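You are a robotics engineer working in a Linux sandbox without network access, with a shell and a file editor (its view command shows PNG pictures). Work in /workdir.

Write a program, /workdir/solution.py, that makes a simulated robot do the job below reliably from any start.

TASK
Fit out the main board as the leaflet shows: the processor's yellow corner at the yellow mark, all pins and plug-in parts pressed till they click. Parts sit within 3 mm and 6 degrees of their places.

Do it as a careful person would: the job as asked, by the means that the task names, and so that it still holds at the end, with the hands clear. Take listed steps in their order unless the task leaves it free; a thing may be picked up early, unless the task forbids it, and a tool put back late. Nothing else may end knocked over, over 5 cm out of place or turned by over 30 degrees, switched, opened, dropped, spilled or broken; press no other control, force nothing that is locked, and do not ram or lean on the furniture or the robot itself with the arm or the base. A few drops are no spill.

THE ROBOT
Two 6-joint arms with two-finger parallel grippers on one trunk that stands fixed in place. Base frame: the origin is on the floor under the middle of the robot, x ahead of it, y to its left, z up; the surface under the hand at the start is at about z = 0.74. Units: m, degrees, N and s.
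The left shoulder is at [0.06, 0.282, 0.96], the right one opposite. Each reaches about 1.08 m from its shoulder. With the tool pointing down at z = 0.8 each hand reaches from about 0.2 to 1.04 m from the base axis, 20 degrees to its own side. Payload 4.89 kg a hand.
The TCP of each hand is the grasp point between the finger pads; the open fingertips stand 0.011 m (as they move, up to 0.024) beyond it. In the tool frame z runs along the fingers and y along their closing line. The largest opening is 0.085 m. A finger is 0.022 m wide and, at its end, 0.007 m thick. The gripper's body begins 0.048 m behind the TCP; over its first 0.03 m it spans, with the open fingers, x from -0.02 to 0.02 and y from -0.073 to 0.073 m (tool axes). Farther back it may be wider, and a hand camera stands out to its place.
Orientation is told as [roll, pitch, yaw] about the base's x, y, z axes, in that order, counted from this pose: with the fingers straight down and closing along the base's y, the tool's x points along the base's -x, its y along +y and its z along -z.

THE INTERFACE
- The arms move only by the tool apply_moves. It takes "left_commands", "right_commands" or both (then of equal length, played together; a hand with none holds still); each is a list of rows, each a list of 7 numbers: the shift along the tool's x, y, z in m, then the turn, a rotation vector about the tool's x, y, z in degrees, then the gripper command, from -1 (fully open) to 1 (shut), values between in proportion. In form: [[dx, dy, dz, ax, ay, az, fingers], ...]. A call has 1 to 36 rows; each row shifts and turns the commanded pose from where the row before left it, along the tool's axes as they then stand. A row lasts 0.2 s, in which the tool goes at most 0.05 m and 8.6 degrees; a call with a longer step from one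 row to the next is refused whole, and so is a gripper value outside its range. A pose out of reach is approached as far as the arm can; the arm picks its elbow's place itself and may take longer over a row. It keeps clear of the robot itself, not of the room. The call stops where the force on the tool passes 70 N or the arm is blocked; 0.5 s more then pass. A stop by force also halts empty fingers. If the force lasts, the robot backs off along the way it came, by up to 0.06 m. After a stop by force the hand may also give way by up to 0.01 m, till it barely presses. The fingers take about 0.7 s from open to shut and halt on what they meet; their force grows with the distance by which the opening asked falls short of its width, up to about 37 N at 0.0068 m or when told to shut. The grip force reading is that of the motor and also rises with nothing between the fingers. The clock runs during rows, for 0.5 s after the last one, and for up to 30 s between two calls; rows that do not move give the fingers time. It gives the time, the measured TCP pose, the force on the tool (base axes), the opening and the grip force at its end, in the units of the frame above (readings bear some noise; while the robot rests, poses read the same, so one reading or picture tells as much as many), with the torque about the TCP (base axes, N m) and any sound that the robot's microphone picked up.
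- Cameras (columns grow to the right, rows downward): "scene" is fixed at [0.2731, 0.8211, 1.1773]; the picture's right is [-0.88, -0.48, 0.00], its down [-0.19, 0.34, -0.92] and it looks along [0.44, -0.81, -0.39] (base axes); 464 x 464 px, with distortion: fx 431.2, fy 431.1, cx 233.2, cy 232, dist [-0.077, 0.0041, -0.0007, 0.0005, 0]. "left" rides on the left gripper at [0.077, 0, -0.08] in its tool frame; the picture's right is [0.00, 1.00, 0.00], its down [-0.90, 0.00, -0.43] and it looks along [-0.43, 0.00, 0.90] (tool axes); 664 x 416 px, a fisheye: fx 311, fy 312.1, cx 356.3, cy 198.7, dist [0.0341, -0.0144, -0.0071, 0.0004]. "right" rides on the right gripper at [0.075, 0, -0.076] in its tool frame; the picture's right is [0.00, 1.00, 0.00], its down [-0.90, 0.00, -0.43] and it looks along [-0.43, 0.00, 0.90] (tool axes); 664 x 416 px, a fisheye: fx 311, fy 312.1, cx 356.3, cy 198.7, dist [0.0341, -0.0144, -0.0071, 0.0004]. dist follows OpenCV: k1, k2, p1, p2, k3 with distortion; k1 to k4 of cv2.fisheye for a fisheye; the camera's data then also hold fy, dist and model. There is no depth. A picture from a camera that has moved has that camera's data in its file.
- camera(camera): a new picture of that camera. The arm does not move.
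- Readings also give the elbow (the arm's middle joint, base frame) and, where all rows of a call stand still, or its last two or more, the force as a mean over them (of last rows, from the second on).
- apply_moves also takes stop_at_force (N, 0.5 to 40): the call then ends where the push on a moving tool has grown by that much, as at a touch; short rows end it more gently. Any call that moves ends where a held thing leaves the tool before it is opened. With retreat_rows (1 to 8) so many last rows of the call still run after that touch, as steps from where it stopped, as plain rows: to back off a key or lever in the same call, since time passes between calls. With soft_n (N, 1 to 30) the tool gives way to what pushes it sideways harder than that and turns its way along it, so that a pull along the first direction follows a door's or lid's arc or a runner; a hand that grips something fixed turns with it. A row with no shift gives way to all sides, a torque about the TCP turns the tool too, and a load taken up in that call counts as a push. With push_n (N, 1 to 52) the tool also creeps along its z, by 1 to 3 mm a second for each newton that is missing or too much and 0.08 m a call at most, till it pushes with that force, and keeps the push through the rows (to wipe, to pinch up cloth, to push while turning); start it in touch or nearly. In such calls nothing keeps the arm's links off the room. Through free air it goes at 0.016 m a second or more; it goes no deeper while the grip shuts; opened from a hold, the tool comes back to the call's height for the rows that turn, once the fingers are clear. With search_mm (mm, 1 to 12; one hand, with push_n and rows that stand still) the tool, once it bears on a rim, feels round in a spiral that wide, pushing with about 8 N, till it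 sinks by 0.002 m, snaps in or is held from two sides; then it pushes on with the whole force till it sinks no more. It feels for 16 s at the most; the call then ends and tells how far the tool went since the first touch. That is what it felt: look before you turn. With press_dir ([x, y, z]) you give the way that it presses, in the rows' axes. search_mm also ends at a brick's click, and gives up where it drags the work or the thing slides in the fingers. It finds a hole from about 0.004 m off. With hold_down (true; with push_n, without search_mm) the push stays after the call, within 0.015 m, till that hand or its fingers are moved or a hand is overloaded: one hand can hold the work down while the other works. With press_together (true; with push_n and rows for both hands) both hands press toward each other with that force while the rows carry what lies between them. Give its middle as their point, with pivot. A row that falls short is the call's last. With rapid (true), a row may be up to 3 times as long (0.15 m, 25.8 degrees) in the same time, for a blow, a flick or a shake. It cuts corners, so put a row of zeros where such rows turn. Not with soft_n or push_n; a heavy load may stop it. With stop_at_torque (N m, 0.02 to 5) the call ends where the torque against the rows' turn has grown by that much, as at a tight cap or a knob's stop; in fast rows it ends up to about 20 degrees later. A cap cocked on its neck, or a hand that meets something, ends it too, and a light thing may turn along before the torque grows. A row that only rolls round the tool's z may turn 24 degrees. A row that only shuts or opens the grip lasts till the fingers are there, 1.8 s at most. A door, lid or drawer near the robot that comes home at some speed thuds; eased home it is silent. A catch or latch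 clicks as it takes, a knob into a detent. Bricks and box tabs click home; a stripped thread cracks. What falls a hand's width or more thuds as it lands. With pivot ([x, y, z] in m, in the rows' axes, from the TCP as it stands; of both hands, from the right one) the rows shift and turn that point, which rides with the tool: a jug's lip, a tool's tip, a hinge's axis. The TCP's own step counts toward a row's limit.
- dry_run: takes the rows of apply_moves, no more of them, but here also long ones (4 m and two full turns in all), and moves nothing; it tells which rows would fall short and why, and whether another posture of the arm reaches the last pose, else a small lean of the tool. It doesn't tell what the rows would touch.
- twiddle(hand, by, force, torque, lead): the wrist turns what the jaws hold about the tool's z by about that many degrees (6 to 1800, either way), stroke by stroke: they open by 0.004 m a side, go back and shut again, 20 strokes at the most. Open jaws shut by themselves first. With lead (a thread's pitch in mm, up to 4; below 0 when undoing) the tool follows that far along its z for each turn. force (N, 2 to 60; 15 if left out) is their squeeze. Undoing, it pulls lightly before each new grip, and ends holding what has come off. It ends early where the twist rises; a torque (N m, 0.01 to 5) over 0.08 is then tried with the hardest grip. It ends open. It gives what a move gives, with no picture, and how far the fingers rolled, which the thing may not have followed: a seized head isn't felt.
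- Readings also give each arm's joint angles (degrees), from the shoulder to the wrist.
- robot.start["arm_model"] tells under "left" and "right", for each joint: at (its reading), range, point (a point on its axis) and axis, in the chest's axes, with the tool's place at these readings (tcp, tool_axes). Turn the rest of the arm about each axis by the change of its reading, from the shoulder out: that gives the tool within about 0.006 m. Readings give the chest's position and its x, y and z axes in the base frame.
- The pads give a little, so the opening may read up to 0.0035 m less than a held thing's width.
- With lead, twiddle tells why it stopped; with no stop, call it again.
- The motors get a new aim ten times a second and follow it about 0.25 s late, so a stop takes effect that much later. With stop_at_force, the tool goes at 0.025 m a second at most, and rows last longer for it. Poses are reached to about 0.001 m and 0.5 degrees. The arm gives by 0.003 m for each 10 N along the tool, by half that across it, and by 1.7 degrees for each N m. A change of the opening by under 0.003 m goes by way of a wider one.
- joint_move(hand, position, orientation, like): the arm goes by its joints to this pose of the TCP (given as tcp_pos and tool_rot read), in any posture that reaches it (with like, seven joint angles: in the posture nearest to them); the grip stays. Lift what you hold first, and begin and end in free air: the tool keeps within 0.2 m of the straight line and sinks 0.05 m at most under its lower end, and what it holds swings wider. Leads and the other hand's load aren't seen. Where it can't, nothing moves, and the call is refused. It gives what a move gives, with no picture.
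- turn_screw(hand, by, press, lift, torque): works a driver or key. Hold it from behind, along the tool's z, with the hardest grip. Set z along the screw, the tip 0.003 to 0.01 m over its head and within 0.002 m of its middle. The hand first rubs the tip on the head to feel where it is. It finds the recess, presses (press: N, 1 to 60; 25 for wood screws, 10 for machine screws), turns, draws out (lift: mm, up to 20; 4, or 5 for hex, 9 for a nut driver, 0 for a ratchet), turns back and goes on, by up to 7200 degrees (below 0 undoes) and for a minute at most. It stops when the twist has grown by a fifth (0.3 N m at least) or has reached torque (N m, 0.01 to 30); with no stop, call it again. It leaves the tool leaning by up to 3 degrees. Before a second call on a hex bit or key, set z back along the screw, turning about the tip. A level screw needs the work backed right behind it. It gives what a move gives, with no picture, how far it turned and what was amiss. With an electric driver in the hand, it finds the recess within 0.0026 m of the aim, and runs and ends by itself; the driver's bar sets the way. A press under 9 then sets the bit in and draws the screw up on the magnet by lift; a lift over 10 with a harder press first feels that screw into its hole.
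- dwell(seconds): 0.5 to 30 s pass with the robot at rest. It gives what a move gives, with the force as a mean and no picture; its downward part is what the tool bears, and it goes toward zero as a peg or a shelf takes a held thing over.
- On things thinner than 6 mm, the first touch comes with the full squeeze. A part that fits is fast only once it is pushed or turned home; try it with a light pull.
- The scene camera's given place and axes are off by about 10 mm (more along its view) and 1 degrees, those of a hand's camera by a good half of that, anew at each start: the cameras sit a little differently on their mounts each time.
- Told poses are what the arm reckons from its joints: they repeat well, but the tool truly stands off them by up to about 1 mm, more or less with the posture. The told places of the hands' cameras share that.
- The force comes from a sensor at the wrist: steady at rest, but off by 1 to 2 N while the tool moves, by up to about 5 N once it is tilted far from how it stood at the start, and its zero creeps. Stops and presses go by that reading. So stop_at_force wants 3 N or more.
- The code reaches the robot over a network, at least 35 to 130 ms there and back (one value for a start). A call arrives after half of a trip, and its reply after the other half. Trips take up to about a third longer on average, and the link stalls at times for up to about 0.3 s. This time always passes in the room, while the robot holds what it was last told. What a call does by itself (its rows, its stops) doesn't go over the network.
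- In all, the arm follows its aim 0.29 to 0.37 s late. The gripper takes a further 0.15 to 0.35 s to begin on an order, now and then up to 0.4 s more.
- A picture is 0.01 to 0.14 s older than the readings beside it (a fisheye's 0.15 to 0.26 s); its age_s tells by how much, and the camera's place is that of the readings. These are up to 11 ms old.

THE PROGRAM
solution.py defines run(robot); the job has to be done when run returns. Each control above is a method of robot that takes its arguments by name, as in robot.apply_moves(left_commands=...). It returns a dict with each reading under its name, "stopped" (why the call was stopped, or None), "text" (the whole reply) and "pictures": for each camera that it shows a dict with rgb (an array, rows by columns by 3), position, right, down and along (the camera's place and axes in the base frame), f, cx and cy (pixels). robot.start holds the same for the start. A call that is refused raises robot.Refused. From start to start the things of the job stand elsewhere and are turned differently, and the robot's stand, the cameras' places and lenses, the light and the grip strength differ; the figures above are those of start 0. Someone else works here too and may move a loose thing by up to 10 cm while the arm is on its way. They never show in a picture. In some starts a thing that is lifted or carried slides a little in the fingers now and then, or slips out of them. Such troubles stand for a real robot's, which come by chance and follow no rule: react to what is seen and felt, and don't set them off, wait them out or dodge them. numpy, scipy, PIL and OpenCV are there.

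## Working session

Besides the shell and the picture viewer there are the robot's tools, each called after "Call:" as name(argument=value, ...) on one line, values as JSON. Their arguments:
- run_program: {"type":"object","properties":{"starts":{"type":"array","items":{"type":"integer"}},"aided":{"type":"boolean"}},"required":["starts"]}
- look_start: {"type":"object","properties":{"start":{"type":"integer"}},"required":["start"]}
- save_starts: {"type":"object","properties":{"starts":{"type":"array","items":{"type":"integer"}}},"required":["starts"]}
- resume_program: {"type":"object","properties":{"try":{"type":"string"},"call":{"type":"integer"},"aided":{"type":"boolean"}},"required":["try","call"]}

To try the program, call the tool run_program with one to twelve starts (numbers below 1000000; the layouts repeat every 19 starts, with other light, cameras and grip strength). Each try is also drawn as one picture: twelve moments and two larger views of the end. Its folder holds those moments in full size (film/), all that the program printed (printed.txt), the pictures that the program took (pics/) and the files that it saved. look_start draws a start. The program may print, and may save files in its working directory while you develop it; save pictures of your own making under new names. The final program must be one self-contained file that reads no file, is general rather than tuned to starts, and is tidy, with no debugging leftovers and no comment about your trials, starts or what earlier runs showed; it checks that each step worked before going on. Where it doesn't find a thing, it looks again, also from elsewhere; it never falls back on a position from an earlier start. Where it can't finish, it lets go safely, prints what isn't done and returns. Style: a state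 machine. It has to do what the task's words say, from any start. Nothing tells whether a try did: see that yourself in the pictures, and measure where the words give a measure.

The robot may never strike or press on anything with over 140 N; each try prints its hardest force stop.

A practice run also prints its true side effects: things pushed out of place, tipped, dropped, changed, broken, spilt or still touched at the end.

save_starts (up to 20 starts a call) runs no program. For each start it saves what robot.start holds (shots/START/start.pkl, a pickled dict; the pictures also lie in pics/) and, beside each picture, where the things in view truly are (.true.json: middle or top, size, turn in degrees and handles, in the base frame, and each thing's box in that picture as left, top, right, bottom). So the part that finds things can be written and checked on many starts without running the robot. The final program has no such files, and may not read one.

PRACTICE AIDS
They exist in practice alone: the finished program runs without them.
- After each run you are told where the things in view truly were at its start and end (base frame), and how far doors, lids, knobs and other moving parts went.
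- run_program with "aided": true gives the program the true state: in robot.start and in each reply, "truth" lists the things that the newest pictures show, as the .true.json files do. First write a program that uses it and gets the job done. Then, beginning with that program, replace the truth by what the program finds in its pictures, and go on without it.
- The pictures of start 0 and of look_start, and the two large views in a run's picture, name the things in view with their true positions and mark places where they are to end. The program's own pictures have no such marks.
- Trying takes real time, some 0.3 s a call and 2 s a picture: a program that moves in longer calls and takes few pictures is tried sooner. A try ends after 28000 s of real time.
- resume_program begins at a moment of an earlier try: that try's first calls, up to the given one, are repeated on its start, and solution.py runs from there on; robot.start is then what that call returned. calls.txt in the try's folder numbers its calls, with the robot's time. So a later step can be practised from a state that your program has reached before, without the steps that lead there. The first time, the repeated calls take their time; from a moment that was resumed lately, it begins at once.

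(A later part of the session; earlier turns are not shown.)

```bash
cd /workdir; ls; wc -l src/*.py dev/*.py exp/*.py; cat src/a_geometry.py src/b_things.py
```

```text
dev
exp
pics
runs
shots
solution.py
src
start0
v
   311 src/a_geometry.py
   303 src/b_things.py
   252 src/c_vision.py
   322 src/d_finding.py
   217 src/e_arms.py
   358 src/f_plans.py
   293 src/g_bench.py
   448 src/h_job.py
    83 dev/ba.py
    55 dev/base.py
     7 dev/build.py
    30 dev/detect.py
     6 dev/edit.py
     8 dev/ev.py
    37 dev/fitparts.py
    11 dev/io_.py
   195 dev/lib.py
    57 dev/mock.py
   117 dev/old_arms.py
    23 dev/ortho.py
    30 dev/plans.py
     7 dev/truth.py
    91 exp/log.py
    21 exp/noise.py
    74 exp/phys.py
    77 exp/phys2.py
    45 exp/show.py
     7 exp/subset.py
    26 exp/survey.py
  3511 total
"""Fits out the main board as the leaflet shows.

Lengths are in metres, except in the descriptions of shapes, which are in millimetres.
A pose is a 4 x 4 matrix.
"""
import copy
import enum
import functools
import itertools
import re

import cv2
import numpy as np
from scipy.spatial.transform import Rotation

MM = 0.001
TABLE_Z = 0.74
X, Y, Z = np.eye(3)
RANDOM = np.random.default_rng(0)


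# ---------------------------------------------------------------- poses

def unit(v):
    v = np.asarray(v, float)
    return v / (np.linalg.norm(v, axis=-1, keepdims=True) + 1e-12)


def dot(a, b):
    return np.sum(a * b, -1)


def pose(place=(0, 0, 0), axes=np.eye(3)):
    T = np.zeros(np.broadcast_shapes(np.shape(place)[:-1], axes.shape[:-2]) + (4, 4))
    T[..., :3, :3], T[..., :3, 3], T[..., 3, 3] = axes, place, 1
    return T


def shift(x=0.0, y=0.0, z=0.0):
    """A pure shift, given in millimetres."""
    return pose(np.array([x, y, z]) * MM)


def turn(axis, degrees):
    return pose(axes=Rotation.from_rotvec(np.multiply.outer(np.radians(degrees), unit(axis))).as_matrix())


def frame(place, z, y):
    """The pose with this z axis whose y axis is as near to y as can be."""
    x, z = np.broadcast_arrays(unit(np.cross(y, z)), unit(z))
    return pose(place, np.stack([x, np.cross(z, x), z], -1))


def inverse(T):
    back = T[..., :3, :3].swapaxes(-1, -2)
    return pose(-(back @ T[..., :3, 3:])[..., 0], back)


def apply(T, points):
    return np.asarray(points) @ T[:3, :3].T + T[:3, 3]


def carried(poses, points):
    """The points as each of several poses places them."""
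    return points @ poses[..., :3, :3].swapaxes(-1, -2) + poses[..., None, :3, 3]


def twisted(T, twist, centre):
    """T shifted by twist[:3] and turned by the rotation vector twist[3:] about centre."""
    R = Rotation.from_rotvec(twist[3:]).as_matrix()
    return pose(R @ (T[:3, 3] - centre) + centre + twist[:3], R @ T[:3, :3])


def rotation_vector(R):
    return Rotation.from_matrix(R[:3, :3]).as_rotvec()


def angle_between(A, B):
    return np.degrees(np.arccos(np.clip((np.sum(A[..., :3, :3] * B[..., :3, :3], (-1, -2)) - 1) / 2, -1, 1)))


def distance_between(A, B):
    return np.linalg.norm(A[..., :3, 3] - B[..., :3, 3], axis=-1)


def blend(A, B, share):
    twist = np.r_[B[:3, 3] - A[:3, 3], rotation_vector(B @ inverse(A))]
    return twisted(A, twist * share, A[:3, 3])


def lifted(T, height):
    return pose(np.multiply.outer(height, Z)) @ T


def backed(tool, length):
    """The tool drawn back along its fingers."""
    return tool @ pose(np.multiply.outer(length, -Z))


def thinned(points, step):
    """One point for each cube of this size."""
    return points[np.unique(np.round(points / step), axis=0, return_index=True)[1]]


def heading(v):
    return np.degrees(np.arctan2(v[1], v[0]))


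DOWN = turn(Y, 180)


# ---------------------------------------------------------------- shapes

PRISM_AXES = {"z": np.eye(3), "x": np.eye(3)[:, [1, 2, 0]], "y": np.eye(3)[:, [0, 2, 1]]}
MOST_SIDES = 12


class Solid:
    """A convex prism: an outline in the two other coordinates, drawn out along one axis."""

    def __init__(self, outline, span, colour, axis="z", radius=0.0, sharp=True):
        outline = np.asarray(outline, float) * MM
        following = np.roll(outline, -1, 0)
        if np.sum(outline[:, 0] * following[:, 1] - outline[:, 1] * following[:, 0]) < 0:
            outline = outline[::-1]
        self.outline, self.span = outline, np.sort(np.array(span, float)) * MM
        self.colour, self.radius, self.sharp = colour, radius * MM, sharp
        self.place = pose(axes=PRISM_AXES[axis])

    def moved(self, T):
        other = copy.copy(self)
        other.place = T @ self.place
        return other

    def sides(self):
        start = self.outline
        run = np.roll(start, -1, 0) - start
        return start, run, unit(np.column_stack([run[:, 1], -run[:, 0], np.zeros(len(run))]))

    def corners(self):
        return apply(self.place, np.vstack([np.column_stack([self.outline, np.full(len(self.outline), z)])
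                                            for z in self.span]))

    def planes(self):
        """Rows (normal, offset): a point is inside where normal . point <= offset for all."""
        start, _, out = self.sides()
        normals = np.vstack([Z, -Z, out]) @ self.place[:3, :3].T
        offsets = np.r_[self.span[1], -self.span[0], np.sum(out[:, :2] * start, 1)] + normals @ self.place[:3, 3]
        return np.column_stack([normals, offsets])[np.minimum(np.arange(MOST_SIDES + 2), len(offsets) - 1)]

    def rim(self, step):
        """Points round the outline, with the directions along it and out of it."""
        if self.radius:
            count = max(8, int(2 * np.pi * self.radius / step))
            a = np.arange(count) * 2 * np.pi / count
            out = np.column_stack([np.cos(a), np.sin(a), 0 * a])
            return np.r_[self.outline.mean(0), 0] + out * self.radius, np.cross(Z, out), out
        start, run, out = self.sides()
        counts = np.maximum(1, np.round(np.linalg.norm(run, axis=1) / step)).astype(int)
        side = np.repeat(np.arange(len(run)), counts)
        share = np.concatenate([(np.arange(n) + 0.5) / n for n in counts])
        points = np.column_stack([start[side] + run[side] * share[:, None], 0 * share])
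        return points, np.cross(Z, out[side]), out[side]

    def levels(self, step):
        count = int(round(np.ptp(self.span) / step))
        return self.span[0] + (np.arange(count) + 0.5) / max(count, 1) * np.ptp(self.span)

    def edges(self, step):
        """Rows (point, direction, normal of one face, normal of the other) along the sharp edges."""
        points, along, out = self.rim(step)
        rows = [np.stack([points + z * Z, along, out, 0 * out + cap], 1) for z, cap in zip(self.span, (-Z, Z))]
        if not self.radius:
            start, _, out = self.sides()
            corner = np.column_stack([start, np.zeros(len(start))])
            rows += [np.stack([corner + z * Z, 0 * out + Z, out, np.roll(out, 1, 0)], 1) for z in self.levels(step)]
        rows = np.concatenate(rows) @ self.place[:3, :3].T
        rows[:, 0] += self.place[:3, 3]
        return rows

    def contour(self, eye, step):
        """Points and directions along the two lines that bound a cylinder as seen from eye."""
        middle = self.outline.mean(0)
        towards = apply(inverse(self.place), eye)[:2] - middle
        spread = np.arccos(min(1.0, self.radius / (np.linalg.norm(towards) + 1e-9)))
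        angles = np.arctan2(towards[1], towards[0]) + np.array([-spread, spread])
        points = np.array([np.r_[middle + self.radius * np.array([np.cos(a), np.sin(a)]), z]
                           for a in angles for z in self.levels(step)]).reshape(-1, 3)
        return apply(self.place, points), np.tile(self.place[:3, 2], (len(points), 1))

    def skin(self, step):
        """Points spread over the surface, and their normals."""
        rim, _, out = self.rim(step)
        heights = self.levels(step)
        points, normals = [rim + z * Z for z in heights], [out] * len(heights)
        low, size = self.outline.min(0), np.ptp(self.outline, axis=0)
        counts = np.maximum(1, np.round(size / step)).astype(int)
        grid = low + (np.indices(counts).reshape(2, -1).T + 0.5) / counts * size
        start, _, side = self.sides()
        grid = grid[np.all(grid @ side[:, :2].T <= np.sum(side[:, :2] * start, 1), axis=1)]
        for z, cap in zip(self.span, (-Z, Z)):
            points.append(np.column_stack([grid, np.full(len(grid), z)]))
            normals.append(np.tile(cap, (len(grid), 1)))
        return apply(self.place, np.vstack(points)), np.vstack(normals) @ self.place[:3, :3].T


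def block(x, y, z, colour, sharp=True):
    """A box from its three ranges; a single number stands for a width centred on zero."""
    x, y, z = [(-r / 2, r / 2) if np.isscalar(r) else r for r in (x, y, z)]
    return Solid([(x[0], y[0]), (x[1], y[0]), (x[1], y[1]), (x[0], y[1])], z, colour, sharp=sharp)


def rod(centre, diameter, span, colour, axis="z", sharp=True):
    a = np.arange(MOST_SIDES) * 2 * np.pi / MOST_SIDES
    outline = np.array(centre) + np.column_stack([np.cos(a), np.sin(a)]) * diameter / 2
    return Solid(outline, span, colour, axis, diameter / 2, sharp)


def link(a, b, radius, span, colour, axis="z", sharp=False):
    """A flat bar with rounded ends about the points a and b."""
    angles = np.radians(heading(np.subtract(b, a)) + np.linspace(-90, 90, 5))
    arc = np.column_stack([np.cos(angles), np.sin(angles)]) * radius
    return Solid(np.vstack([b + arc, a - arc]), span, colour, axis, sharp=sharp)


def placed(solids, x=0.0, y=0.0, z=0.0, yaw=0.0):
    return [s.moved(shift(x, y, z) @ turn(Z, yaw)) for s in solids]


class Shape:
    """A union of convex solids that can be drawn, matched to pictures and kept clear of."""

    def __init__(self, solids, step=2.0):
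        self.solids, self.step = solids, step * MM
        self.planes = np.array([s.planes() for s in solids])
        corners = [s.corners() for s in solids]
        self.corners = np.vstack(corners)
        self.middles = np.array([c.mean(0) for c in corners])
        self.radii = np.array([np.linalg.norm(c - m, axis=1).max() for c, m in zip(corners, self.middles)])
        self.middle = (self.corners.min(0) + self.corners.max(0)) / 2
        self.radius = np.linalg.norm(self.corners - self.middle, axis=1).max()
        self.colours = np.array([COLOUR_INDEX[s.colour] for s in solids])

    def edges(self):
        rows = np.concatenate([s.edges(self.step) for s in self.solids if s.sharp] + [np.zeros((0, 4, 3))])
        return rows[self.clearance(rows[:, 0], MM) > -0.1 * MM]

    def skin(self):
        """Points on the outside in no order, with their normals and colours."""
        samples = [s.skin(self.step * 1.25) for s in self.solids]
        points, normals = [np.vstack(column) for column in zip(*samples)]
        owner = np.repeat(np.arange(len(samples)), [len(p) for p, _ in samples])
        for distance in (0.2, 2, 4):
            bare = self.clearance(points + normals * distance * MM, MM) > 0
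            points, normals, owner = points[bare], normals[bare], owner[bare]
        order = np.random.default_rng(0).permutation(len(points))
        return points[order], normals[order], self.colours[owner[order]]

    def tips(self):
        """The corners that stand out farthest."""
        directions = np.random.default_rng(0).normal(size=(3, 200))
        return self.corners[np.unique((self.corners @ directions).argmax(0))]

    def cloud(self):
        """Points that fence the shape in."""
        points = np.vstack([self.skin[0]] + [s.edges(self.step * 1.25)[:, 0] for s in self.solids])
        return np.vstack([self.corners, thinned(points, self.step)])

    def balls(self):
        """The centres and radii of balls that cover the shape."""
        step = 18 * MM
        centres = self.middle + np.unique(np.round((self.cloud - self.middle) / step), axis=0) * step
        return centres, np.full(len(centres), 0.8 * step)

    def clearance(self, points, reach=0.02):
        """How far each point is outside, up to reach; below zero it is inside."""
        result = np.full(len(points), reach)
        for planes, middle, radius in zip(self.planes, self.middles, self.radii):
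            near = np.nonzero(np.sum((points - middle) ** 2, 1) < (radius + reach) ** 2)[0]
            if len(near):
                result[near] = np.minimum(result[near], (points[near] @ planes[:, :3].T - planes[:, 3]).max(1))
        return result

    def cast(self, eye, rays):
        """For each ray from eye: how far it goes, the solid that it hits (or -1) and the normal there."""
        to_middle = self.middles - eye
        ahead = rays @ to_middle.T
        ray, solid = np.nonzero(np.sum(to_middle ** 2, 1) - np.maximum(ahead, 0) ** 2 < self.radii ** 2)
        gap = (self.planes[..., 3] - self.planes[..., :3] @ eye)[solid]
        rate = np.einsum("pfk,pk->pf", self.planes[solid, :, :3], rays[ray])
        crossing = gap / np.where(np.abs(rate) < 1e-9, 1e-9, rate)
        entering = np.where(rate <= -1e-9, crossing, -np.inf)
        enter, leave = entering.max(1), np.where(rate > -1e-9, crossing, np.inf).min(1)
        hits = np.nonzero((enter < leave) & (enter > 0))[0]
        hits = hits[np.argsort(-enter[hits])]
        depth, owner, normal = np.full(len(rays), np.inf), np.full(len(rays), -1), np.zeros((len(rays), 3))
        depth[ray[hits]], owner[ray[hits]] = enter[hits], solid[hits]
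        normal[ray[hits]] = self.planes[solid[hits], entering[hits].argmax(1), :3]
        return depth, owner, normal

    def outline_from(self, eye):
        """Points and directions along all edges that face eye."""
        point, along, one, other = self.edges.transpose(1, 0, 2)
        facing = (np.sum((eye - point) * one, 1) > 0) | (np.sum((eye - point) * other, 1) > 0)
        rows = [(point[facing], along[facing])] + [s.contour(eye, self.step) for s in self.solids if s.radius and s.sharp]
        return [np.vstack(column) for column in zip(*rows)]


# ---------------------------------------------------------------- what the things look like

PALETTE = {
    "black": (39, 37, 35), "dark": (15, 15, 15), "white": (168, 165, 152), "silver": (135, 130, 124),
    "grey": (84, 84, 84), "frame": (48, 49, 48), "green": (41, 75, 50), "blue": (51, 68, 113),
    "gold": (130, 95, 30), "yellow": (155, 128, 36), "red": (135, 45, 42), "orange": (135, 75, 32),
    "teal": (47, 98, 94), "purple": (86, 57, 109), "pad": (108, 108, 106), "rubber": (33, 33, 32),
    "slate": (62, 61, 58), "brass": (70, 48, 18), "pink": (150, 80, 100), "lime": (75, 110, 45), "sky": (55, 95, 130), "any": (110, 110, 110),
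    "table": (170, 168, 150), "blue mat": (63, 82, 105), "green mat": (60, 81, 66), "grey mat": (118, 123, 116),
}
# How much brighter and how much darker a surface may look, as natural logarithms.
SHADING = {"silver": (0.3, 0.6), "gold": (0.35, 0.6), "slate": (0.4, 0.3), "brass": (0.4, 0.35), "black": (0.35, 0.5), "white": (0.2, 0.35), "grey": (0.15, 0.4),
< truncated lines 366-404 >
...rn Shape(finger + placed(finger, yaw=180) + body + camera)


def socket(name, colour=None):
    length, width, top, own_colour, hole = SOCKETS[name]
    return [block(length, width, (0, top), colour or own_colour), block(*hole, (top, top + PAINT), "dark", False)]


def fence(length, width, top, colour, wall=1.4):
    half = [block(length, (width / 2 - wall, width / 2), (0, top), colour),
            block((length / 2 - wall, length / 2), width - 2 * wall, (0, top), colour)]
    return half + placed(half, yaw=180)


SOCKETS = {
    "buzzer": (15.2, 9.1, 8.2, "white", (10, 4.5)), "switch": (18.2, 10.5, 8.2, "red", (13, 6)),
    "coin cell": (24.8, 8, 10.3, "black", (20, 3)), "boot stick": (13.8, 7.5, 7.6, "silver", (9, 3)),
    "disk module": (19.3, 7.5, 7.1, "orange", (14, 2.5)), "security module": (21.2, 7.5, 7.1, "teal", (15, 2.5)),
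    "memory card": (138.4, 6.6, 6, "blue", (133, 2)), "sound card": (6.7, 85.2, 9.3, "white", (2, 81)),
    "network card": (6.3, 26, 8.8, "black", (2, 21)),
}

# The leaflet's steps in their order: the part and where its foot ends up on the board.
STEPS = [
    ("processor", (35, 20, 5)), ("cooler", (35, 20, 9.7)),
    ("push pin", (-2.5, -17.5, 0.7)), ("push pin", (72.5, 57.5, 0.7)),
    ("push pin", (72.5, -17.5, 0.7)), ("push pin", (-2.5, 57.5, 0.7)),
    ("narrow heat sink", (100, 22, 1.7)), ("square heat sink", (-57, -17, 1.7)),
    ("switch", (-61, -52, 0.8)), ("buzzer", (-27, 58, 1.0)), ("coin cell", (-99, -20, 0.6)),
    ("disk module", (-97, -79, 0.7)), ("boot stick", (-99, -47, 0.7)), ("security module", (-59, -79, 0.7)),
    ("memory card", (35, -50, 0.9)), ("memory card", (35, -74, 0.9)),
    ("sound card", (-102, 38, 0.7)), ("network card", (-64, 66, 0.7)),
]


def board_shape():
    """The bare board; z counts from the top of its sheet."""
    solids = [block(244, 206, (-19.6, -13), "frame", False), block((-112, 110), 184, (-13, -1.6), "frame", False),
              block((-115.5, 113.5), 191, (-1.6, 0), "green")]
    solids += [rod((x, y), 5.3, (0, 2), "silver") for x in (-111, 109) for y in (-91, 91)]
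    capacitors = [(11 + 9.5 * i, 68) for i in range(6)] + [(81, 2 + 9 * i) for i in range(5)] \
        + [(-26, 10 + 10 * i) for i in range(3)]
    for centre in capacitors:
        solids += [rod(centre, 6, (0, 7.2), "black", sharp=False), rod(centre, 5.4, (7.2, 7.2 + PAINT), "silver")]
    for x, top, colour in (((-31, -15), 16, "silver"), ((-7, 24), 13, "blue"), ((33, 49), 16, "silver"),
                           ((57, 75), 18, "silver"), ((83, 97), 14, "purple")):
        solids += [block(x, (79, 97), (0, top), colour)]
    solids += placed([block(52, 9, (0, 8), "white")], 37, -89.7)
    solids += placed([block(44.5, 44.5, (0, 5), "white"), block(32, 32, (5, 5 + PAINT), "gold")], 35, 20)
    corner = [block((12, 22.2), (19.8, 22.2), (5, 8), "white"), block((19.8, 22.2), (12, 19.8), (5, 8), "white"),
              rod((37.5, 37.5), 12.2, (0, 9.5), "black"), rod((37.5, 37.5), 4.8, (9.5, 9.5 + PAINT), "dark"),
              block((59.6, 62.4), 6, (0, 15), "black").moved(turn(Z, 45))]
    for yaw in (0, 90, 180, 270):
        solids += placed(corner, 35, 20, yaw=yaw)
    solids += placed(fence(18.8, 55, 4.6, "black") + [block(16, 52, (0, 1.5), "black", False)], 100, 22)
    solids += placed(fence(33, 33, 4.6, "black") + [block(30, 30, (0, 1.5), "black", False)], -57, -17)
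    for name, (x, y, _) in STEPS:
        if name in SOCKETS:
            solids += placed(socket(name), x, y)
    return Shape(solids, 3.0)


def tray_shape(holders, extras):
    """A tray with its holders; z counts from the top of its plate."""
    solids = [s for name, (x, y, _), yaw in holders if name in SOCKETS for s in placed(socket(name, "grey"), x, y, yaw=yaw)]
    return Shape([block(150, 240, (-4, 0), "grey")] + solids + extras, 3.0)


def room_shape():
    """The bench with its mats and the other people's work; the origin is the middle of the blue mat."""
    solids = [block((-470, 450), 2400, (-30, 0), "table", False), block(334, 640, (0, 0.2), "blue mat"),
              block(334, (335, 900), (0, 0.2), "green mat"), block(334, (-1000, -335), (0, 0.2), "grey mat"),
              block((-116, 16), (515, 625), (0, 25), "any", False), block((-146, 124), (-452, -368), (0, 14), "any", False),
              block((-132, 116), (-452, -384), (14, 40), "any", False),
              block((-100, 135), (-900, -485), (0, 75), "any", False)]
    key_caps = [(x, y) for x in (-122, -72, -22) for y in (372, 422, 472)] + [(43, 382), (43, 402), (34, 468), (52, 470)]
    solids += [rod(centre, 27, (0, 13), "any", sharp=False) for centre in key_caps]
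    solids += [Solid([(170, 0), (330, 0), (330, 275)], span, "any", "y", sharp=False) for span in ((340, 700), (-800, -400))]
    return Shape(solids, 12.0)


def leaflet_shape():
    """The leaflet on its stand; the origin is the middle of its foot."""
    sheet = [block((0, 3), 420, (0, 297), "white"), block((-PAINT, 0), 390, (18, 285), "any", False)]
    return Shape([s.moved(turn(Y, 30)) for s in sheet], 8.0)


# Where the parts are kept on each tray: the part, the place of its foot and its turn.
HOLDERS = [
    [("switch", (-50, -97, 1.5), 0), ("buzzer", (0, -97, 1.5), 0), ("coin cell", (50, -97, 1.5), 0),
     ("disk module", (-50, -52, 1.5), 0), ("security module", (0, -52, 1.5), 0), ("boot stick", (50, -52, 1.5), 0),
     ("network card", (9, 49, 1.5), -90), ("sound card", (-7, 100, 1.5), -90)],
    [("memory card", (-0.5, -94.5, 1.5), 0), ("memory card", (-0.5, -59.5, 1.5), 0), ("processor", (-52.3, 67.5, 13), 90)]
    + [("push pin", (x, -17.5, 1), 0) for x in (-57, -19, 19, 57)],
]
TRAYS = [
    tray_shape(HOLDERS[0], placed(fence(55, 18.8, 4.6, "grey"), -30, -5) + placed(fence(33, 33, 4.6, "grey"), 40, -5)),
    tray_shape(HOLDERS[1], placed([block(22, 22, (0, 13), "grey", False)], -52.3, 67.5)
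               + [s for x in (-57, -19, 19, 57) for s in (rod((x, -17.5), 13.5, (0, 12), "grey"),
                                                          rod((x, -17.5), 4.8, (12, 12 + PAINT), "dark"))]),
]
BOARD, ROOM, LEAFLET = board_shape(), room_shape(), leaflet_shape()
MATS = Shape(ROOM.solids[1:4], 8.0)
BOARD_Z = TABLE_Z + 19.6 * MM


def bevelled(length, width, span, bevel, colour):
    x, y = length / 2, width / 2
    half = [(x, bevel - y), (x, y - bevel), (x - bevel, y), (bevel - x, y)]
    return Solid(half + [(-a, -b) for a, b in half], span, colour)


def finned(length, width, top, counts, colour, shade):
    """A block of square fins: they stand in each other's shade, and only their tops are bright."""
    xs, ys = [np.linspace(1.2 - size / 2, size / 2 - 1.2, n) for size, n in zip((length, width), counts)]
    cap = block(2.4, 2.4, (top, top + PAINT), colour)
    return [block(length, width, (0, top), shade)] + [cap.moved(shift(x, y)) for x in xs for y in ys]


def processor_shape():
    sheet = [(-18.75, -14), (-14, -18.75), (18.75, -18.75), (18.75, 18.75), (-18.75, 18.75)]
    return Shape([Solid(sheet, (0, 1.5), "green"), block(30.6, 30.6, (1.5, 4.7), "silver"),
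                  Solid([(-15.3, -15.3), (-7, -15.3), (-15.3, -7)], (4.7, 4.7 + PAINT), "yellow")])


def cooler_shape():
    leg = [block((30, 49), 8, (0, 4), "silver"), rod((53.03, 0), 12, (0, 4), "silver"),
           rod((53.03, 0), 5.5, (4, 4 + PAINT), "dark")]
    return Shape(finned(50, 50, 34, (10, 10), "silver", "slate") + [s for k in range(4) for s in placed(leg, yaw=45 + 90 * k)])


def pin_shape():
    return Shape([rod((0, 0), 2.6, (0, 1.8), "white", sharp=False), rod((0, 0), 4.2, (1.8, 12.8), "white"),
                  rod((0, 0), 8.8, (12.8, 26.6), "white"), rod((0, 0), 12.6, (26.6, 42), "black")], 1.5)


def module_shape(colour, width, height, tab, notch, label):
    return Shape([block(width, 6.4, (7, height), colour), block((-tab / 2, notch - 1), 2.4, (0, 7), colour),
                  block((notch + 1, tab / 2), 2.4, (0, 7), colour),
                  block(width - 4, (-3.2 - PAINT, -3.2), label, "white")], 1.5)


def memory_shape():
    solids = [block(133, 1.3, (5.3, 31), "green"), block((-66.5, -13), 1.3, (0, 5.3), "green"),
              block((-11, 66.5), 1.3, (0, 5.3), "green")]
    solids += [block(x, 1.3 + 2 * PAINT, (0.9, 4.3), "gold") for x in ((-66, -15), (-10, 66))]
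    solids += [block(11.3, 3.5, (12.6, 26.2), "black").moved(shift(15.8 * (k - 3.5))) for k in range(8)]
    return Shape(solids + [block((-58.1, -17.7), (-1.75 - PAINT, -1.75), (13.2, 25.5), "white")], 3.0)


def card_shape(colour, first, last, tab, notch, shoulder, jacks):
    solids = [block(1.6, (first, last), (shoulder, 56), colour), block(1.6, (-tab / 2, notch - 1), (0, shoulder), colour),
              block(1.6, (notch + 1, tab / 2), (0, shoulder), colour),
              block((-2, 16), (last + 0.1, last + 0.9), (11.5, 64), "silver")]
    solids += [block(1.6 + 2 * PAINT, y, (0.7, 3.8), "gold") for y in ((1 - tab / 2, notch - 2), (notch + 2, tab / 2 - 1))]
    chips = [((11.7, 25.5), (29.7, 43.5)), ((31.4, 36.9), (34, 43)), ((31, 39.4), (21.3, 26.3))]
    solids += [block((0.8, 2.3), np.add(y, first), z, "black") for y, z in chips]
    solids += [rod((first + 8.2 + 8 * k, 17.3), 4.4, (0.8, 6.4), "silver", "x") for k in range(3)]
    return Shape(solids + [block((0.8, top), (last - depth, last), z, shade) for top, depth, z, shade in jacks], 3.0)


class Kind:
    """A sort of thing.

    turns: how many turns about its z axis look and fit the same.
    rests: the axes that often, then those that seldom point up when it lies about; capitals are negative axes.
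    entry: how many mm its foot sinks into its place on the board.
    push: the force in N that surely makes it click, or 0 where it is only laid down.
    slips: the moves after which it still looks much the same.
    pivot: the middle of its one striking piece, if the rest may point any way unnoticed.
    closings: the lines along which the fingers may squeeze it.
    inside: how many mm above its seat its foot is past all rims, if that is not just under the entry.
    button: the width in mm of a button on top, which is not to be pressed.
    """

    def __init__(self, name, shape, turns=1, rests="z", entry=0.0, push=20.0, slips=(), pivot=None, closings=(X, Y, Z),
                 inside=None, button=0.0):
        self.name, self.shape, self.entry, self.push, self.button = name, shape, entry * MM, push, button * MM
        self.flat, self.slips, self.pivot, self.closings = rests == "z", slips, pivot, closings
        self.inside = (inside or entry - 1.8) * MM
        self.card = name.endswith("card")
        self.allowance = max(self.entry - 4 * MM, 0) if push else 5.5 * MM
        self.twins = turn(Z, np.arange(turns) * 360 / turns)
        ups = {"x": turn(Y, -90), "X": turn(Y, 90), "y": turn(X, 90), "Y": turn(X, -90), "z": np.eye(4), "Z": turn(X, 180)}
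        self.rests = [np.array([ups[letter] for letter in group]) for group in rests.split()]

    def skin(self):
        """The surface that can come into view: points, normals and colours."""
        points, normals, colours = [column[:4000] for column in self.shape.skin]
        if self.flat:
            rays = points + normals * MM - 10 * Z
            bare = self.shape.cast(10 * Z, unit(rays))[0] > np.linalg.norm(rays, axis=1)
            points, normals, colours = points[bare], normals[bare], colours[bare]
        return points.astype(np.float32), normals.astype(np.float32), colours

    def bulk(self):
        """The shape without its small details."""
        return Shape([s for s, radius in zip(self.shape.solids, self.shape.radii) if radius > 2 * MM], self.shape.step / MM)

    def odd(self, poses):
        """Whether each pose is one that the thing seldom rests in."""
        ups = (self.rests[0][:, None] @ self.twins)[..., 2, :3].reshape(-1, 3)
        return (poses[..., 2, :3] @ ups.T).max(-1) < 0.85

    def turn_between(self, A, poses):
        """By how many degrees each pose is turned from A or from the nearest of its twins."""
        traces = np.einsum("tij,...ij->...t", (A @ self.twins)[:, :3, :3], poses[..., :3, :3]).max(-1)
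        return np.degrees(np.arccos(np.clip((traces - 1) / 2, -1, 1)))


def fin_slips(pitch, height):
    """The shifts and tilts that bring the tops of the fins onto their neighbours."""
    ways = (X, -X, Y, -Y)
    return [turn(way, np.degrees(pitch / height)) for way in ways] + [shift(*way * pitch) for way in ways]


HALF_TURN = [turn(Z, 180)]
SOUND_JACKS = [(13, 16, (15 + 12.3 * k, 26 + 12.3 * k), shade) for k, shade in enumerate(("pink", "lime", "sky"))]
PARTS = {kind.name: kind for kind in [
    Kind("sound card", card_shape("red", -41, 57, 80, 24, 9, SOUND_JACKS), 1, "zxX yZ", 8.6),
    Kind("network card", card_shape("blue", -45, 29, 20, 4.5, 9, [(13, 16, (16, 34.3), "silver")]), 1, "zxX YZ", 8.1),
    Kind("memory card", memory_shape(), 1, "z yY", 5.1, slips=HALF_TURN),
    Kind("processor", processor_shape(), 1, "z Z", 3, 0, turn(Z, [90, 180, 270]), closings=(X, Y), inside=6.5),
    Kind("boot stick", Shape([block(9, 2.6, (0, 7), "silver"), bevelled(16, 8, (7, 40), 1.2, "yellow")], 1.5),
         2, "zy xZ", 6.9),
    Kind("disk module", module_shape("purple", 24, 40, 14, 3, (25.5, 35)), 1, "zyY xX", 6.4, slips=HALF_TURN),
    Kind("security module", module_shape("teal", 20, 28, 16, -3, (14.5, 24)), 1, "zyY xX", 6.4, slips=HALF_TURN),
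    Kind("narrow heat sink", Shape(finned(14, 50, 22, (3, 10), "gold", "brass")), 2, "z xZ", 2.9, slips=fin_slips(5.5, 22)),
    Kind("square heat sink", Shape(finned(28, 28, 20, (6, 6), "gold", "brass")), 4, "z xZ", 2.9, slips=fin_slips(5.1, 20),
         closings=(X, Z)),
    Kind("switch", Shape([block(12.9, 5.2, (0, 8), "black"), block(19.6, 13.8, (8, 21.6), "red"),
                          rod((0, 0), 9, (21.6, 23.5), "silver")], 1.5), 2, "zxy Z", 7.4, closings=(X, Y), button=9),
    Kind("cooler", cooler_shape(), 4, "z Zx", 5.3, 0, fin_slips(5.3, 34), closings=(X,)),
    Kind("push pin", pin_shape(), 12, "zx Z", 13, 30, pivot=34.3 * Z, closings=(X, Z), inside=6.2),
    Kind("coin cell", Shape([rod((0, 10), 20, (-1.6, 1.6), "silver", "y")], 1.5), 2, "zy", 9.7),
    Kind("buzzer", Shape([block(10, 4, (0, 8), "black"), rod((0, 0), 13.6, (8, 21.3), "black"),
                          rod((0, 0), 3, (21.3, 21.3 + PAINT), "silver")], 1.5), 2, "zxy Z", 7.2,
         slips=turn(Z, [20, -20, 45, 90, -45]), closings=turn(Z, np.arange(0, 180, 30))[:, :3, 0]),
]}


def stocked(carrier, load):
    """The board or a tray as it looks with a list of (shape, pose) on it."""
    return Kind("carrier", Shape(carrier.solids + [s.moved(T) for shape, T in load for s in shape.solids], 3.0), slips=HALF_TURN)


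# The parts that tell the two trays apart at first sight.
TRAY_MARKS = [[(PARTS[name].shape, shift(*place) @ turn(Z, yaw)) for name, place, yaw in holders]
              for holders in (HOLDERS[0][2:6], HOLDERS[1][:3])]
```

```bash
cd /workdir; cat src/e_arms.py
```

```text
# ---------------------------------------------------------------- the arms

WIDEST, EMPTY = 0.085, 0.3 * MM
SHOULDER, TRUNK_RADIUS = np.array([0.06, -0.42, 0.96]), 0.15
UPPER_ARM, FOREARM, WRIST_OFFSET, WRIST_LINK, TOOL_LENGTH = 0.425, 0.392, 0.134, 0.1, 0.242
JOINT_RANGES = np.array([(-60, 100), (-40, 85), (12, 158), (-60, 267), (14, 166), (-172, 172)])
ROW_SHIFT, ROW_TURN, MOST_ROWS = 0.045, 8.3, 36


class Setback(Exception):
    """A step did not go as planned."""


class Slipped(Setback):
    """A part has left the fingers."""


class Displaced(Setback):
    """The board is no longer where it was."""


def hand_points(millimetres):
    """Points that fence in a gripper with this opening: close-set ones on the fingers, and wide-set ones behind."""
    opening = millimetres * MM
    solids, border = hand_shape(opening).solids, finger_reach(opening) - 30 * MM
    clouds = []
    for step, chosen in ((3 * MM, solids[:3] + solids[8:11]), (9 * MM, solids)):
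        points = [np.vstack([s.corners(), s.edges(step)[:, 0], s.skin(1.3 * step)[0]]) for s in chosen]
        clouds.append(np.vstack([p[np.argsort(-np.abs(p).sum(1))] for p in points]))
    fingers, body = clouds[0][clouds[0][:, 2] > border], clouds[1][(clouds[1][:, 2] <= border) & (clouds[1][:, 2] > -0.17)]
    return thinned(fingers, 3 * MM).astype(np.float32), thinned(body, 10 * MM).astype(np.float32)


class Hand:
    """One arm with its gripper and its camera, as last read.

    asked is the opening that it was told, load the thing that it holds,
    and exit the pose to which it has to draw back before it goes elsewhere.
    """

    def __init__(self, name, start):
        self.name = name
        self.side = 1 if name == "left" else -1
        self.mirror = np.array([1, -self.side, 1])
        self.home = pose((0.42, 0.5 * self.side, 1.0)) @ DOWN
        self.read(start)
        self.lens = Lens(start["pictures"][name], self.pose)
        self.asked, self.load, self.exit = WIDEST, None, None

    def read(self, reply):
        tilt = Rotation.from_euler("xyz", reply[self.name + "_tool_rot"], degrees=True).as_matrix()
        self.pose = pose(reply[self.name + "_tcp_pos"], tilt @ DOWN[:3, :3])
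        self.opening = round(float(np.clip(reply[self.name + "_opening"], 0, WIDEST)), 4)

    def joints(self, tools):
        """The joint angles for tool poses; NaN where they are out of reach."""
        tool_x, tool_z, place = [tools[..., :3, column] * self.mirror for column in (0, 2, 3)]
        wrist = place - TOOL_LENGTH * tool_z - SHOULDER
        with np.errstate(invalid="ignore"):
            swing = np.arctan2(wrist[..., 1], wrist[..., 0]) \
                - np.arcsin(WRIST_OFFSET / np.hypot(wrist[..., 0], wrist[..., 1]))
            ahead = np.stack([np.cos(swing), np.sin(swing), 0 * swing], -1)
            across = np.cross(Z, ahead)
            strut = unit(np.cross(tool_z, across))
            heel = wrist - WRIST_LINK * strut
            far, high = dot(heel, ahead), heel[..., 2]
            bend = np.arccos((far ** 2 + high ** 2 - UPPER_ARM ** 2 - FOREARM ** 2) / (2 * UPPER_ARM * FOREARM))
            lean = np.arctan2(far, high) - np.arctan2(FOREARM * np.sin(bend), UPPER_ARM + FOREARM * np.cos(bend))
            return np.degrees(np.stack([
                swing, lean, bend, lean + bend + np.arctan2(strut[..., 2], dot(strut, ahead)),
                np.arccos(dot(tool_z, across)), np.arctan2(dot(np.cross(-strut, tool_x), tool_z), dot(-strut, tool_x))], -1))

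    def posture(self, joints):
        """For joint angles: the tool's pose, and the centres and radii of balls that fill the arm."""
        swing, lean, bend, nod, flex, roll = np.moveaxis(np.radians(joints)[..., None], -2, 0)
        ahead = np.cos(swing) * X + np.sin(swing) * Y
        across = np.cross(Z, ahead)
        elbow = SHOULDER + UPPER_ARM * (np.sin(lean) * ahead + np.cos(lean) * Z)
        heel = elbow + FOREARM * (np.sin(lean + bend) * ahead + np.cos(lean + bend) * Z) + WRIST_OFFSET * across
        strut = np.cos(nod - lean - bend) * ahead + np.sin(nod - lean - bend) * Z
        tool_z = np.cos(flex) * across + np.sin(flex) * np.cross(across, strut)
        tool_x = -np.cos(roll) * strut - np.sin(roll) * np.cross(tool_z, strut)
        wrist = heel + WRIST_LINK * strut
        place = wrist + TOOL_LENGTH * tool_z
        limbs = [(SHOULDER + WRIST_OFFSET * across, elbow + WRIST_OFFSET * across, 0.065, 6),
                 (elbow, heel - WRIST_OFFSET * across, 0.055, 8),
                 (heel - 0.15 * across, heel, 0.054, 4), (heel - 0.02 * strut, wrist, 0.054, 3),
                 (wrist - 0.02 * tool_z, place - 0.125 * tool_z, 0.048, 4)]
        centres = [(a + (b - a) * share) * self.mirror for a, b, _, count in limbs for share in np.linspace(0, 1, count)]
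        tool_x, tool_z, place = tool_x * self.mirror, tool_z * self.mirror, place * self.mirror
        return frame(place, tool_z, np.cross(tool_z, tool_x)), np.stack(centres, -2), \
            np.concatenate([[radius] * count for _, _, radius, count in limbs])

    def arm(self, tools):
        return self.posture(self.joints(tools))[1:]

    def balls(self, tools):
        """The centres and radii of balls that fill the arm, the gripper and its load."""
        half, tip = max(self.opening, self.asked) / MM / 2, finger_reach(self.opening) / MM
        own = [(0, 0, -80, 48), (79, 0, -93, 26), (55, 0, -115, 22), (-43, 0, -102, 29)] \
            + [(0, side * (half + out), tip - back, radius) for side in (-1, 1) for out, back, radius in ((14, 48, 27), (5, 14, 18))]
        own = np.array(own) * MM
        if self.load:
            centres, radii = self.load.shape.balls
            own = np.vstack([own, np.column_stack([apply(self.load.local, centres), radii])])
        centres, radii = self.arm(tools)
        return np.concatenate([centres, carried(tools, own[:, :3])], -2), np.r_[radii, own[:, 3]]

    def outline(self):
        """Points that roughly fence in the gripper and its load, in the tool frame."""
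        points = [p for opening in (self.opening, self.asked) for p in hand_points(round(opening / MM))]
        if self.load:
            points.append(apply(self.load.local, self.load.shape.cloud))
        points = np.vstack(points)
        return thinned(points[np.argsort(-points[:, 2])], 14 * MM)

    def leeway(self, tools):
        """How many degrees the joint nearest to its limit has left; below zero the pose is out of reach."""
        joints = self.joints(tools)
        left = np.minimum(joints - JOINT_RANGES[:, 0], JOINT_RANGES[:, 1] - joints).min(-1)
        ends = carried(tools, np.array([(0, 0, -TOOL_LENGTH), (0, 0, 0), (0.06, 0, -0.09)]))
        return np.where(np.hypot(ends[..., 0], ends[..., 1]).min(-1) > TRUNK_RADIUS + 0.06, np.nan_to_num(left, nan=-99), -99)


def gap_between(one, other):
    """The least distance between two sets of balls."""
    (A, a), (B, b) = one, other
    squares = dot(A, A)[..., None] + dot(B, B)[..., None, :] - 2 * A @ B.swapaxes(-1, -2)
    return np.nan_to_num(np.min(np.sqrt(np.abs(squares)) - a[:, None] - b, (-1, -2)), nan=-1)


def divided(poses, step):
    """The same way with poses put in between, so that no step is too long."""
    way = [poses[0]]
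    for A, B in zip(poses, poses[1:]):
        count = max(1, int(np.ceil(max(distance_between(A, B) / step, angle_between(A, B) / ROW_TURN))))
        way += [blend(A, B, (k + 1) / count) for k in range(count)]
    return way


class Rig:
    """The robot's controls, in terms of poses in the base frame."""

    def __init__(self, robot):
        self.robot = robot
        self.hands = [Hand(name, robot.start) for name in ("left", "right")]
        self.clicked = False

    def other(self, hand):
        return self.hands[hand is self.hands[0]]

    def play(self, hand, way, rest=1, step=ROW_SHIFT, **options):
        """Moves a hand through a list of poses and rests for some rows; gives why it stopped, if it did."""
        way = divided([hand.pose, *way], step)
        steps = [inverse(A) @ B for A, B in zip(way, way[1:])] + [np.eye(4)] * rest
        fingers = float(np.clip(1 - 2 * hand.asked / WIDEST, -1, 1))
        rows = [[*map(float, T[:3, 3]), *map(float, np.degrees(rotation_vector(T))), fingers] for T in steps]
        opening, stopped = hand.opening, None
        for first in range(0, len(rows), MOST_ROWS):
            stopped = self.send(hand, rows[first:first + MOST_ROWS], **options)
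            if stopped:
                break
        if hand.load and hand.opening < opening - 0.5 * MM:
            self.send(hand, [[0.0] * 6 + [fingers]] * 4)
        for one in self.hands:
            if one.load and one.opening < EMPTY:
                raise Slipped(f"the {one.load.kind.name} slipped out of the fingers")
        return stopped

    def send(self, hand, rows, **options):
        try:
            reply = self.robot.apply_moves(**{hand.name + "_commands": rows}, **options)
        except self.robot.Refused as refusal:
            raise Setback(f"a move was refused: {refusal}") from None
        for one in self.hands:
            one.read(reply)
        for sound in re.findall(r"\b(snap|click|pop)", " ".join(re.findall(r"heard:.*", reply["text"]))):
            self.clicked = sound != "pop"
        return reply["stopped"]

    def move(self, hand, way, rest=1, step=ROW_SHIFT):
        """A move through free air, which has to arrive."""
        stopped = self.play(hand, way, rest, step)
        if stopped or distance_between(hand.pose, way[-1]) > 0.012 or angle_between(hand.pose, way[-1]) > 4:
            raise Setback(f"the {hand.name} hand fell short: {stopped}")

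    def feel(self, hand, way, force, step=0.005):
        """A move that ends at a touch; gives by how much it fell short."""
        self.play(hand, way, step=step, stop_at_force=force)
        return distance_between(hand.pose, way[-1])

    def push(self, hand, direction, force, rows, **options):
        along = [float(share) for share in direction @ hand.pose[:3, :3]]
        self.play(hand, [], rows, push_n=force, press_dir=along, **options)

    def ease(self, hand, goal):
        """A short move that always takes up the play in the joints from the same side."""
        before = hand.posture(hand.joints(lifted(goal, 5 * MM)) + (0.15, 0, 0, 0, 0.3, 0.3))[0]
        self.move(hand, [before, before, goal], rest=2, step=0.008)

    def withdraw(self, hand):
        if hand.exit is not None:
            goal, hand.exit = hand.exit, None
            self.play(hand, [goal], rest=2, step=0.008)

    def open_to(self, hand, opening):
        hand.asked = min(opening, WIDEST)
        self.play(hand, [], rest=3)

    def picture(self, hand):
        other = self.other(hand)
        rgb = self.robot.camera(camera=hand.name)["pictures"][hand.name]["rgb"]
        loads = [(one.load.shape, one.load.pose) for one in self.hands if one.load]
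        return View(rgb, hand.lens, hand.pose, hand.opening, [(hand_shape(other.opening), other.pose), *loads])
```

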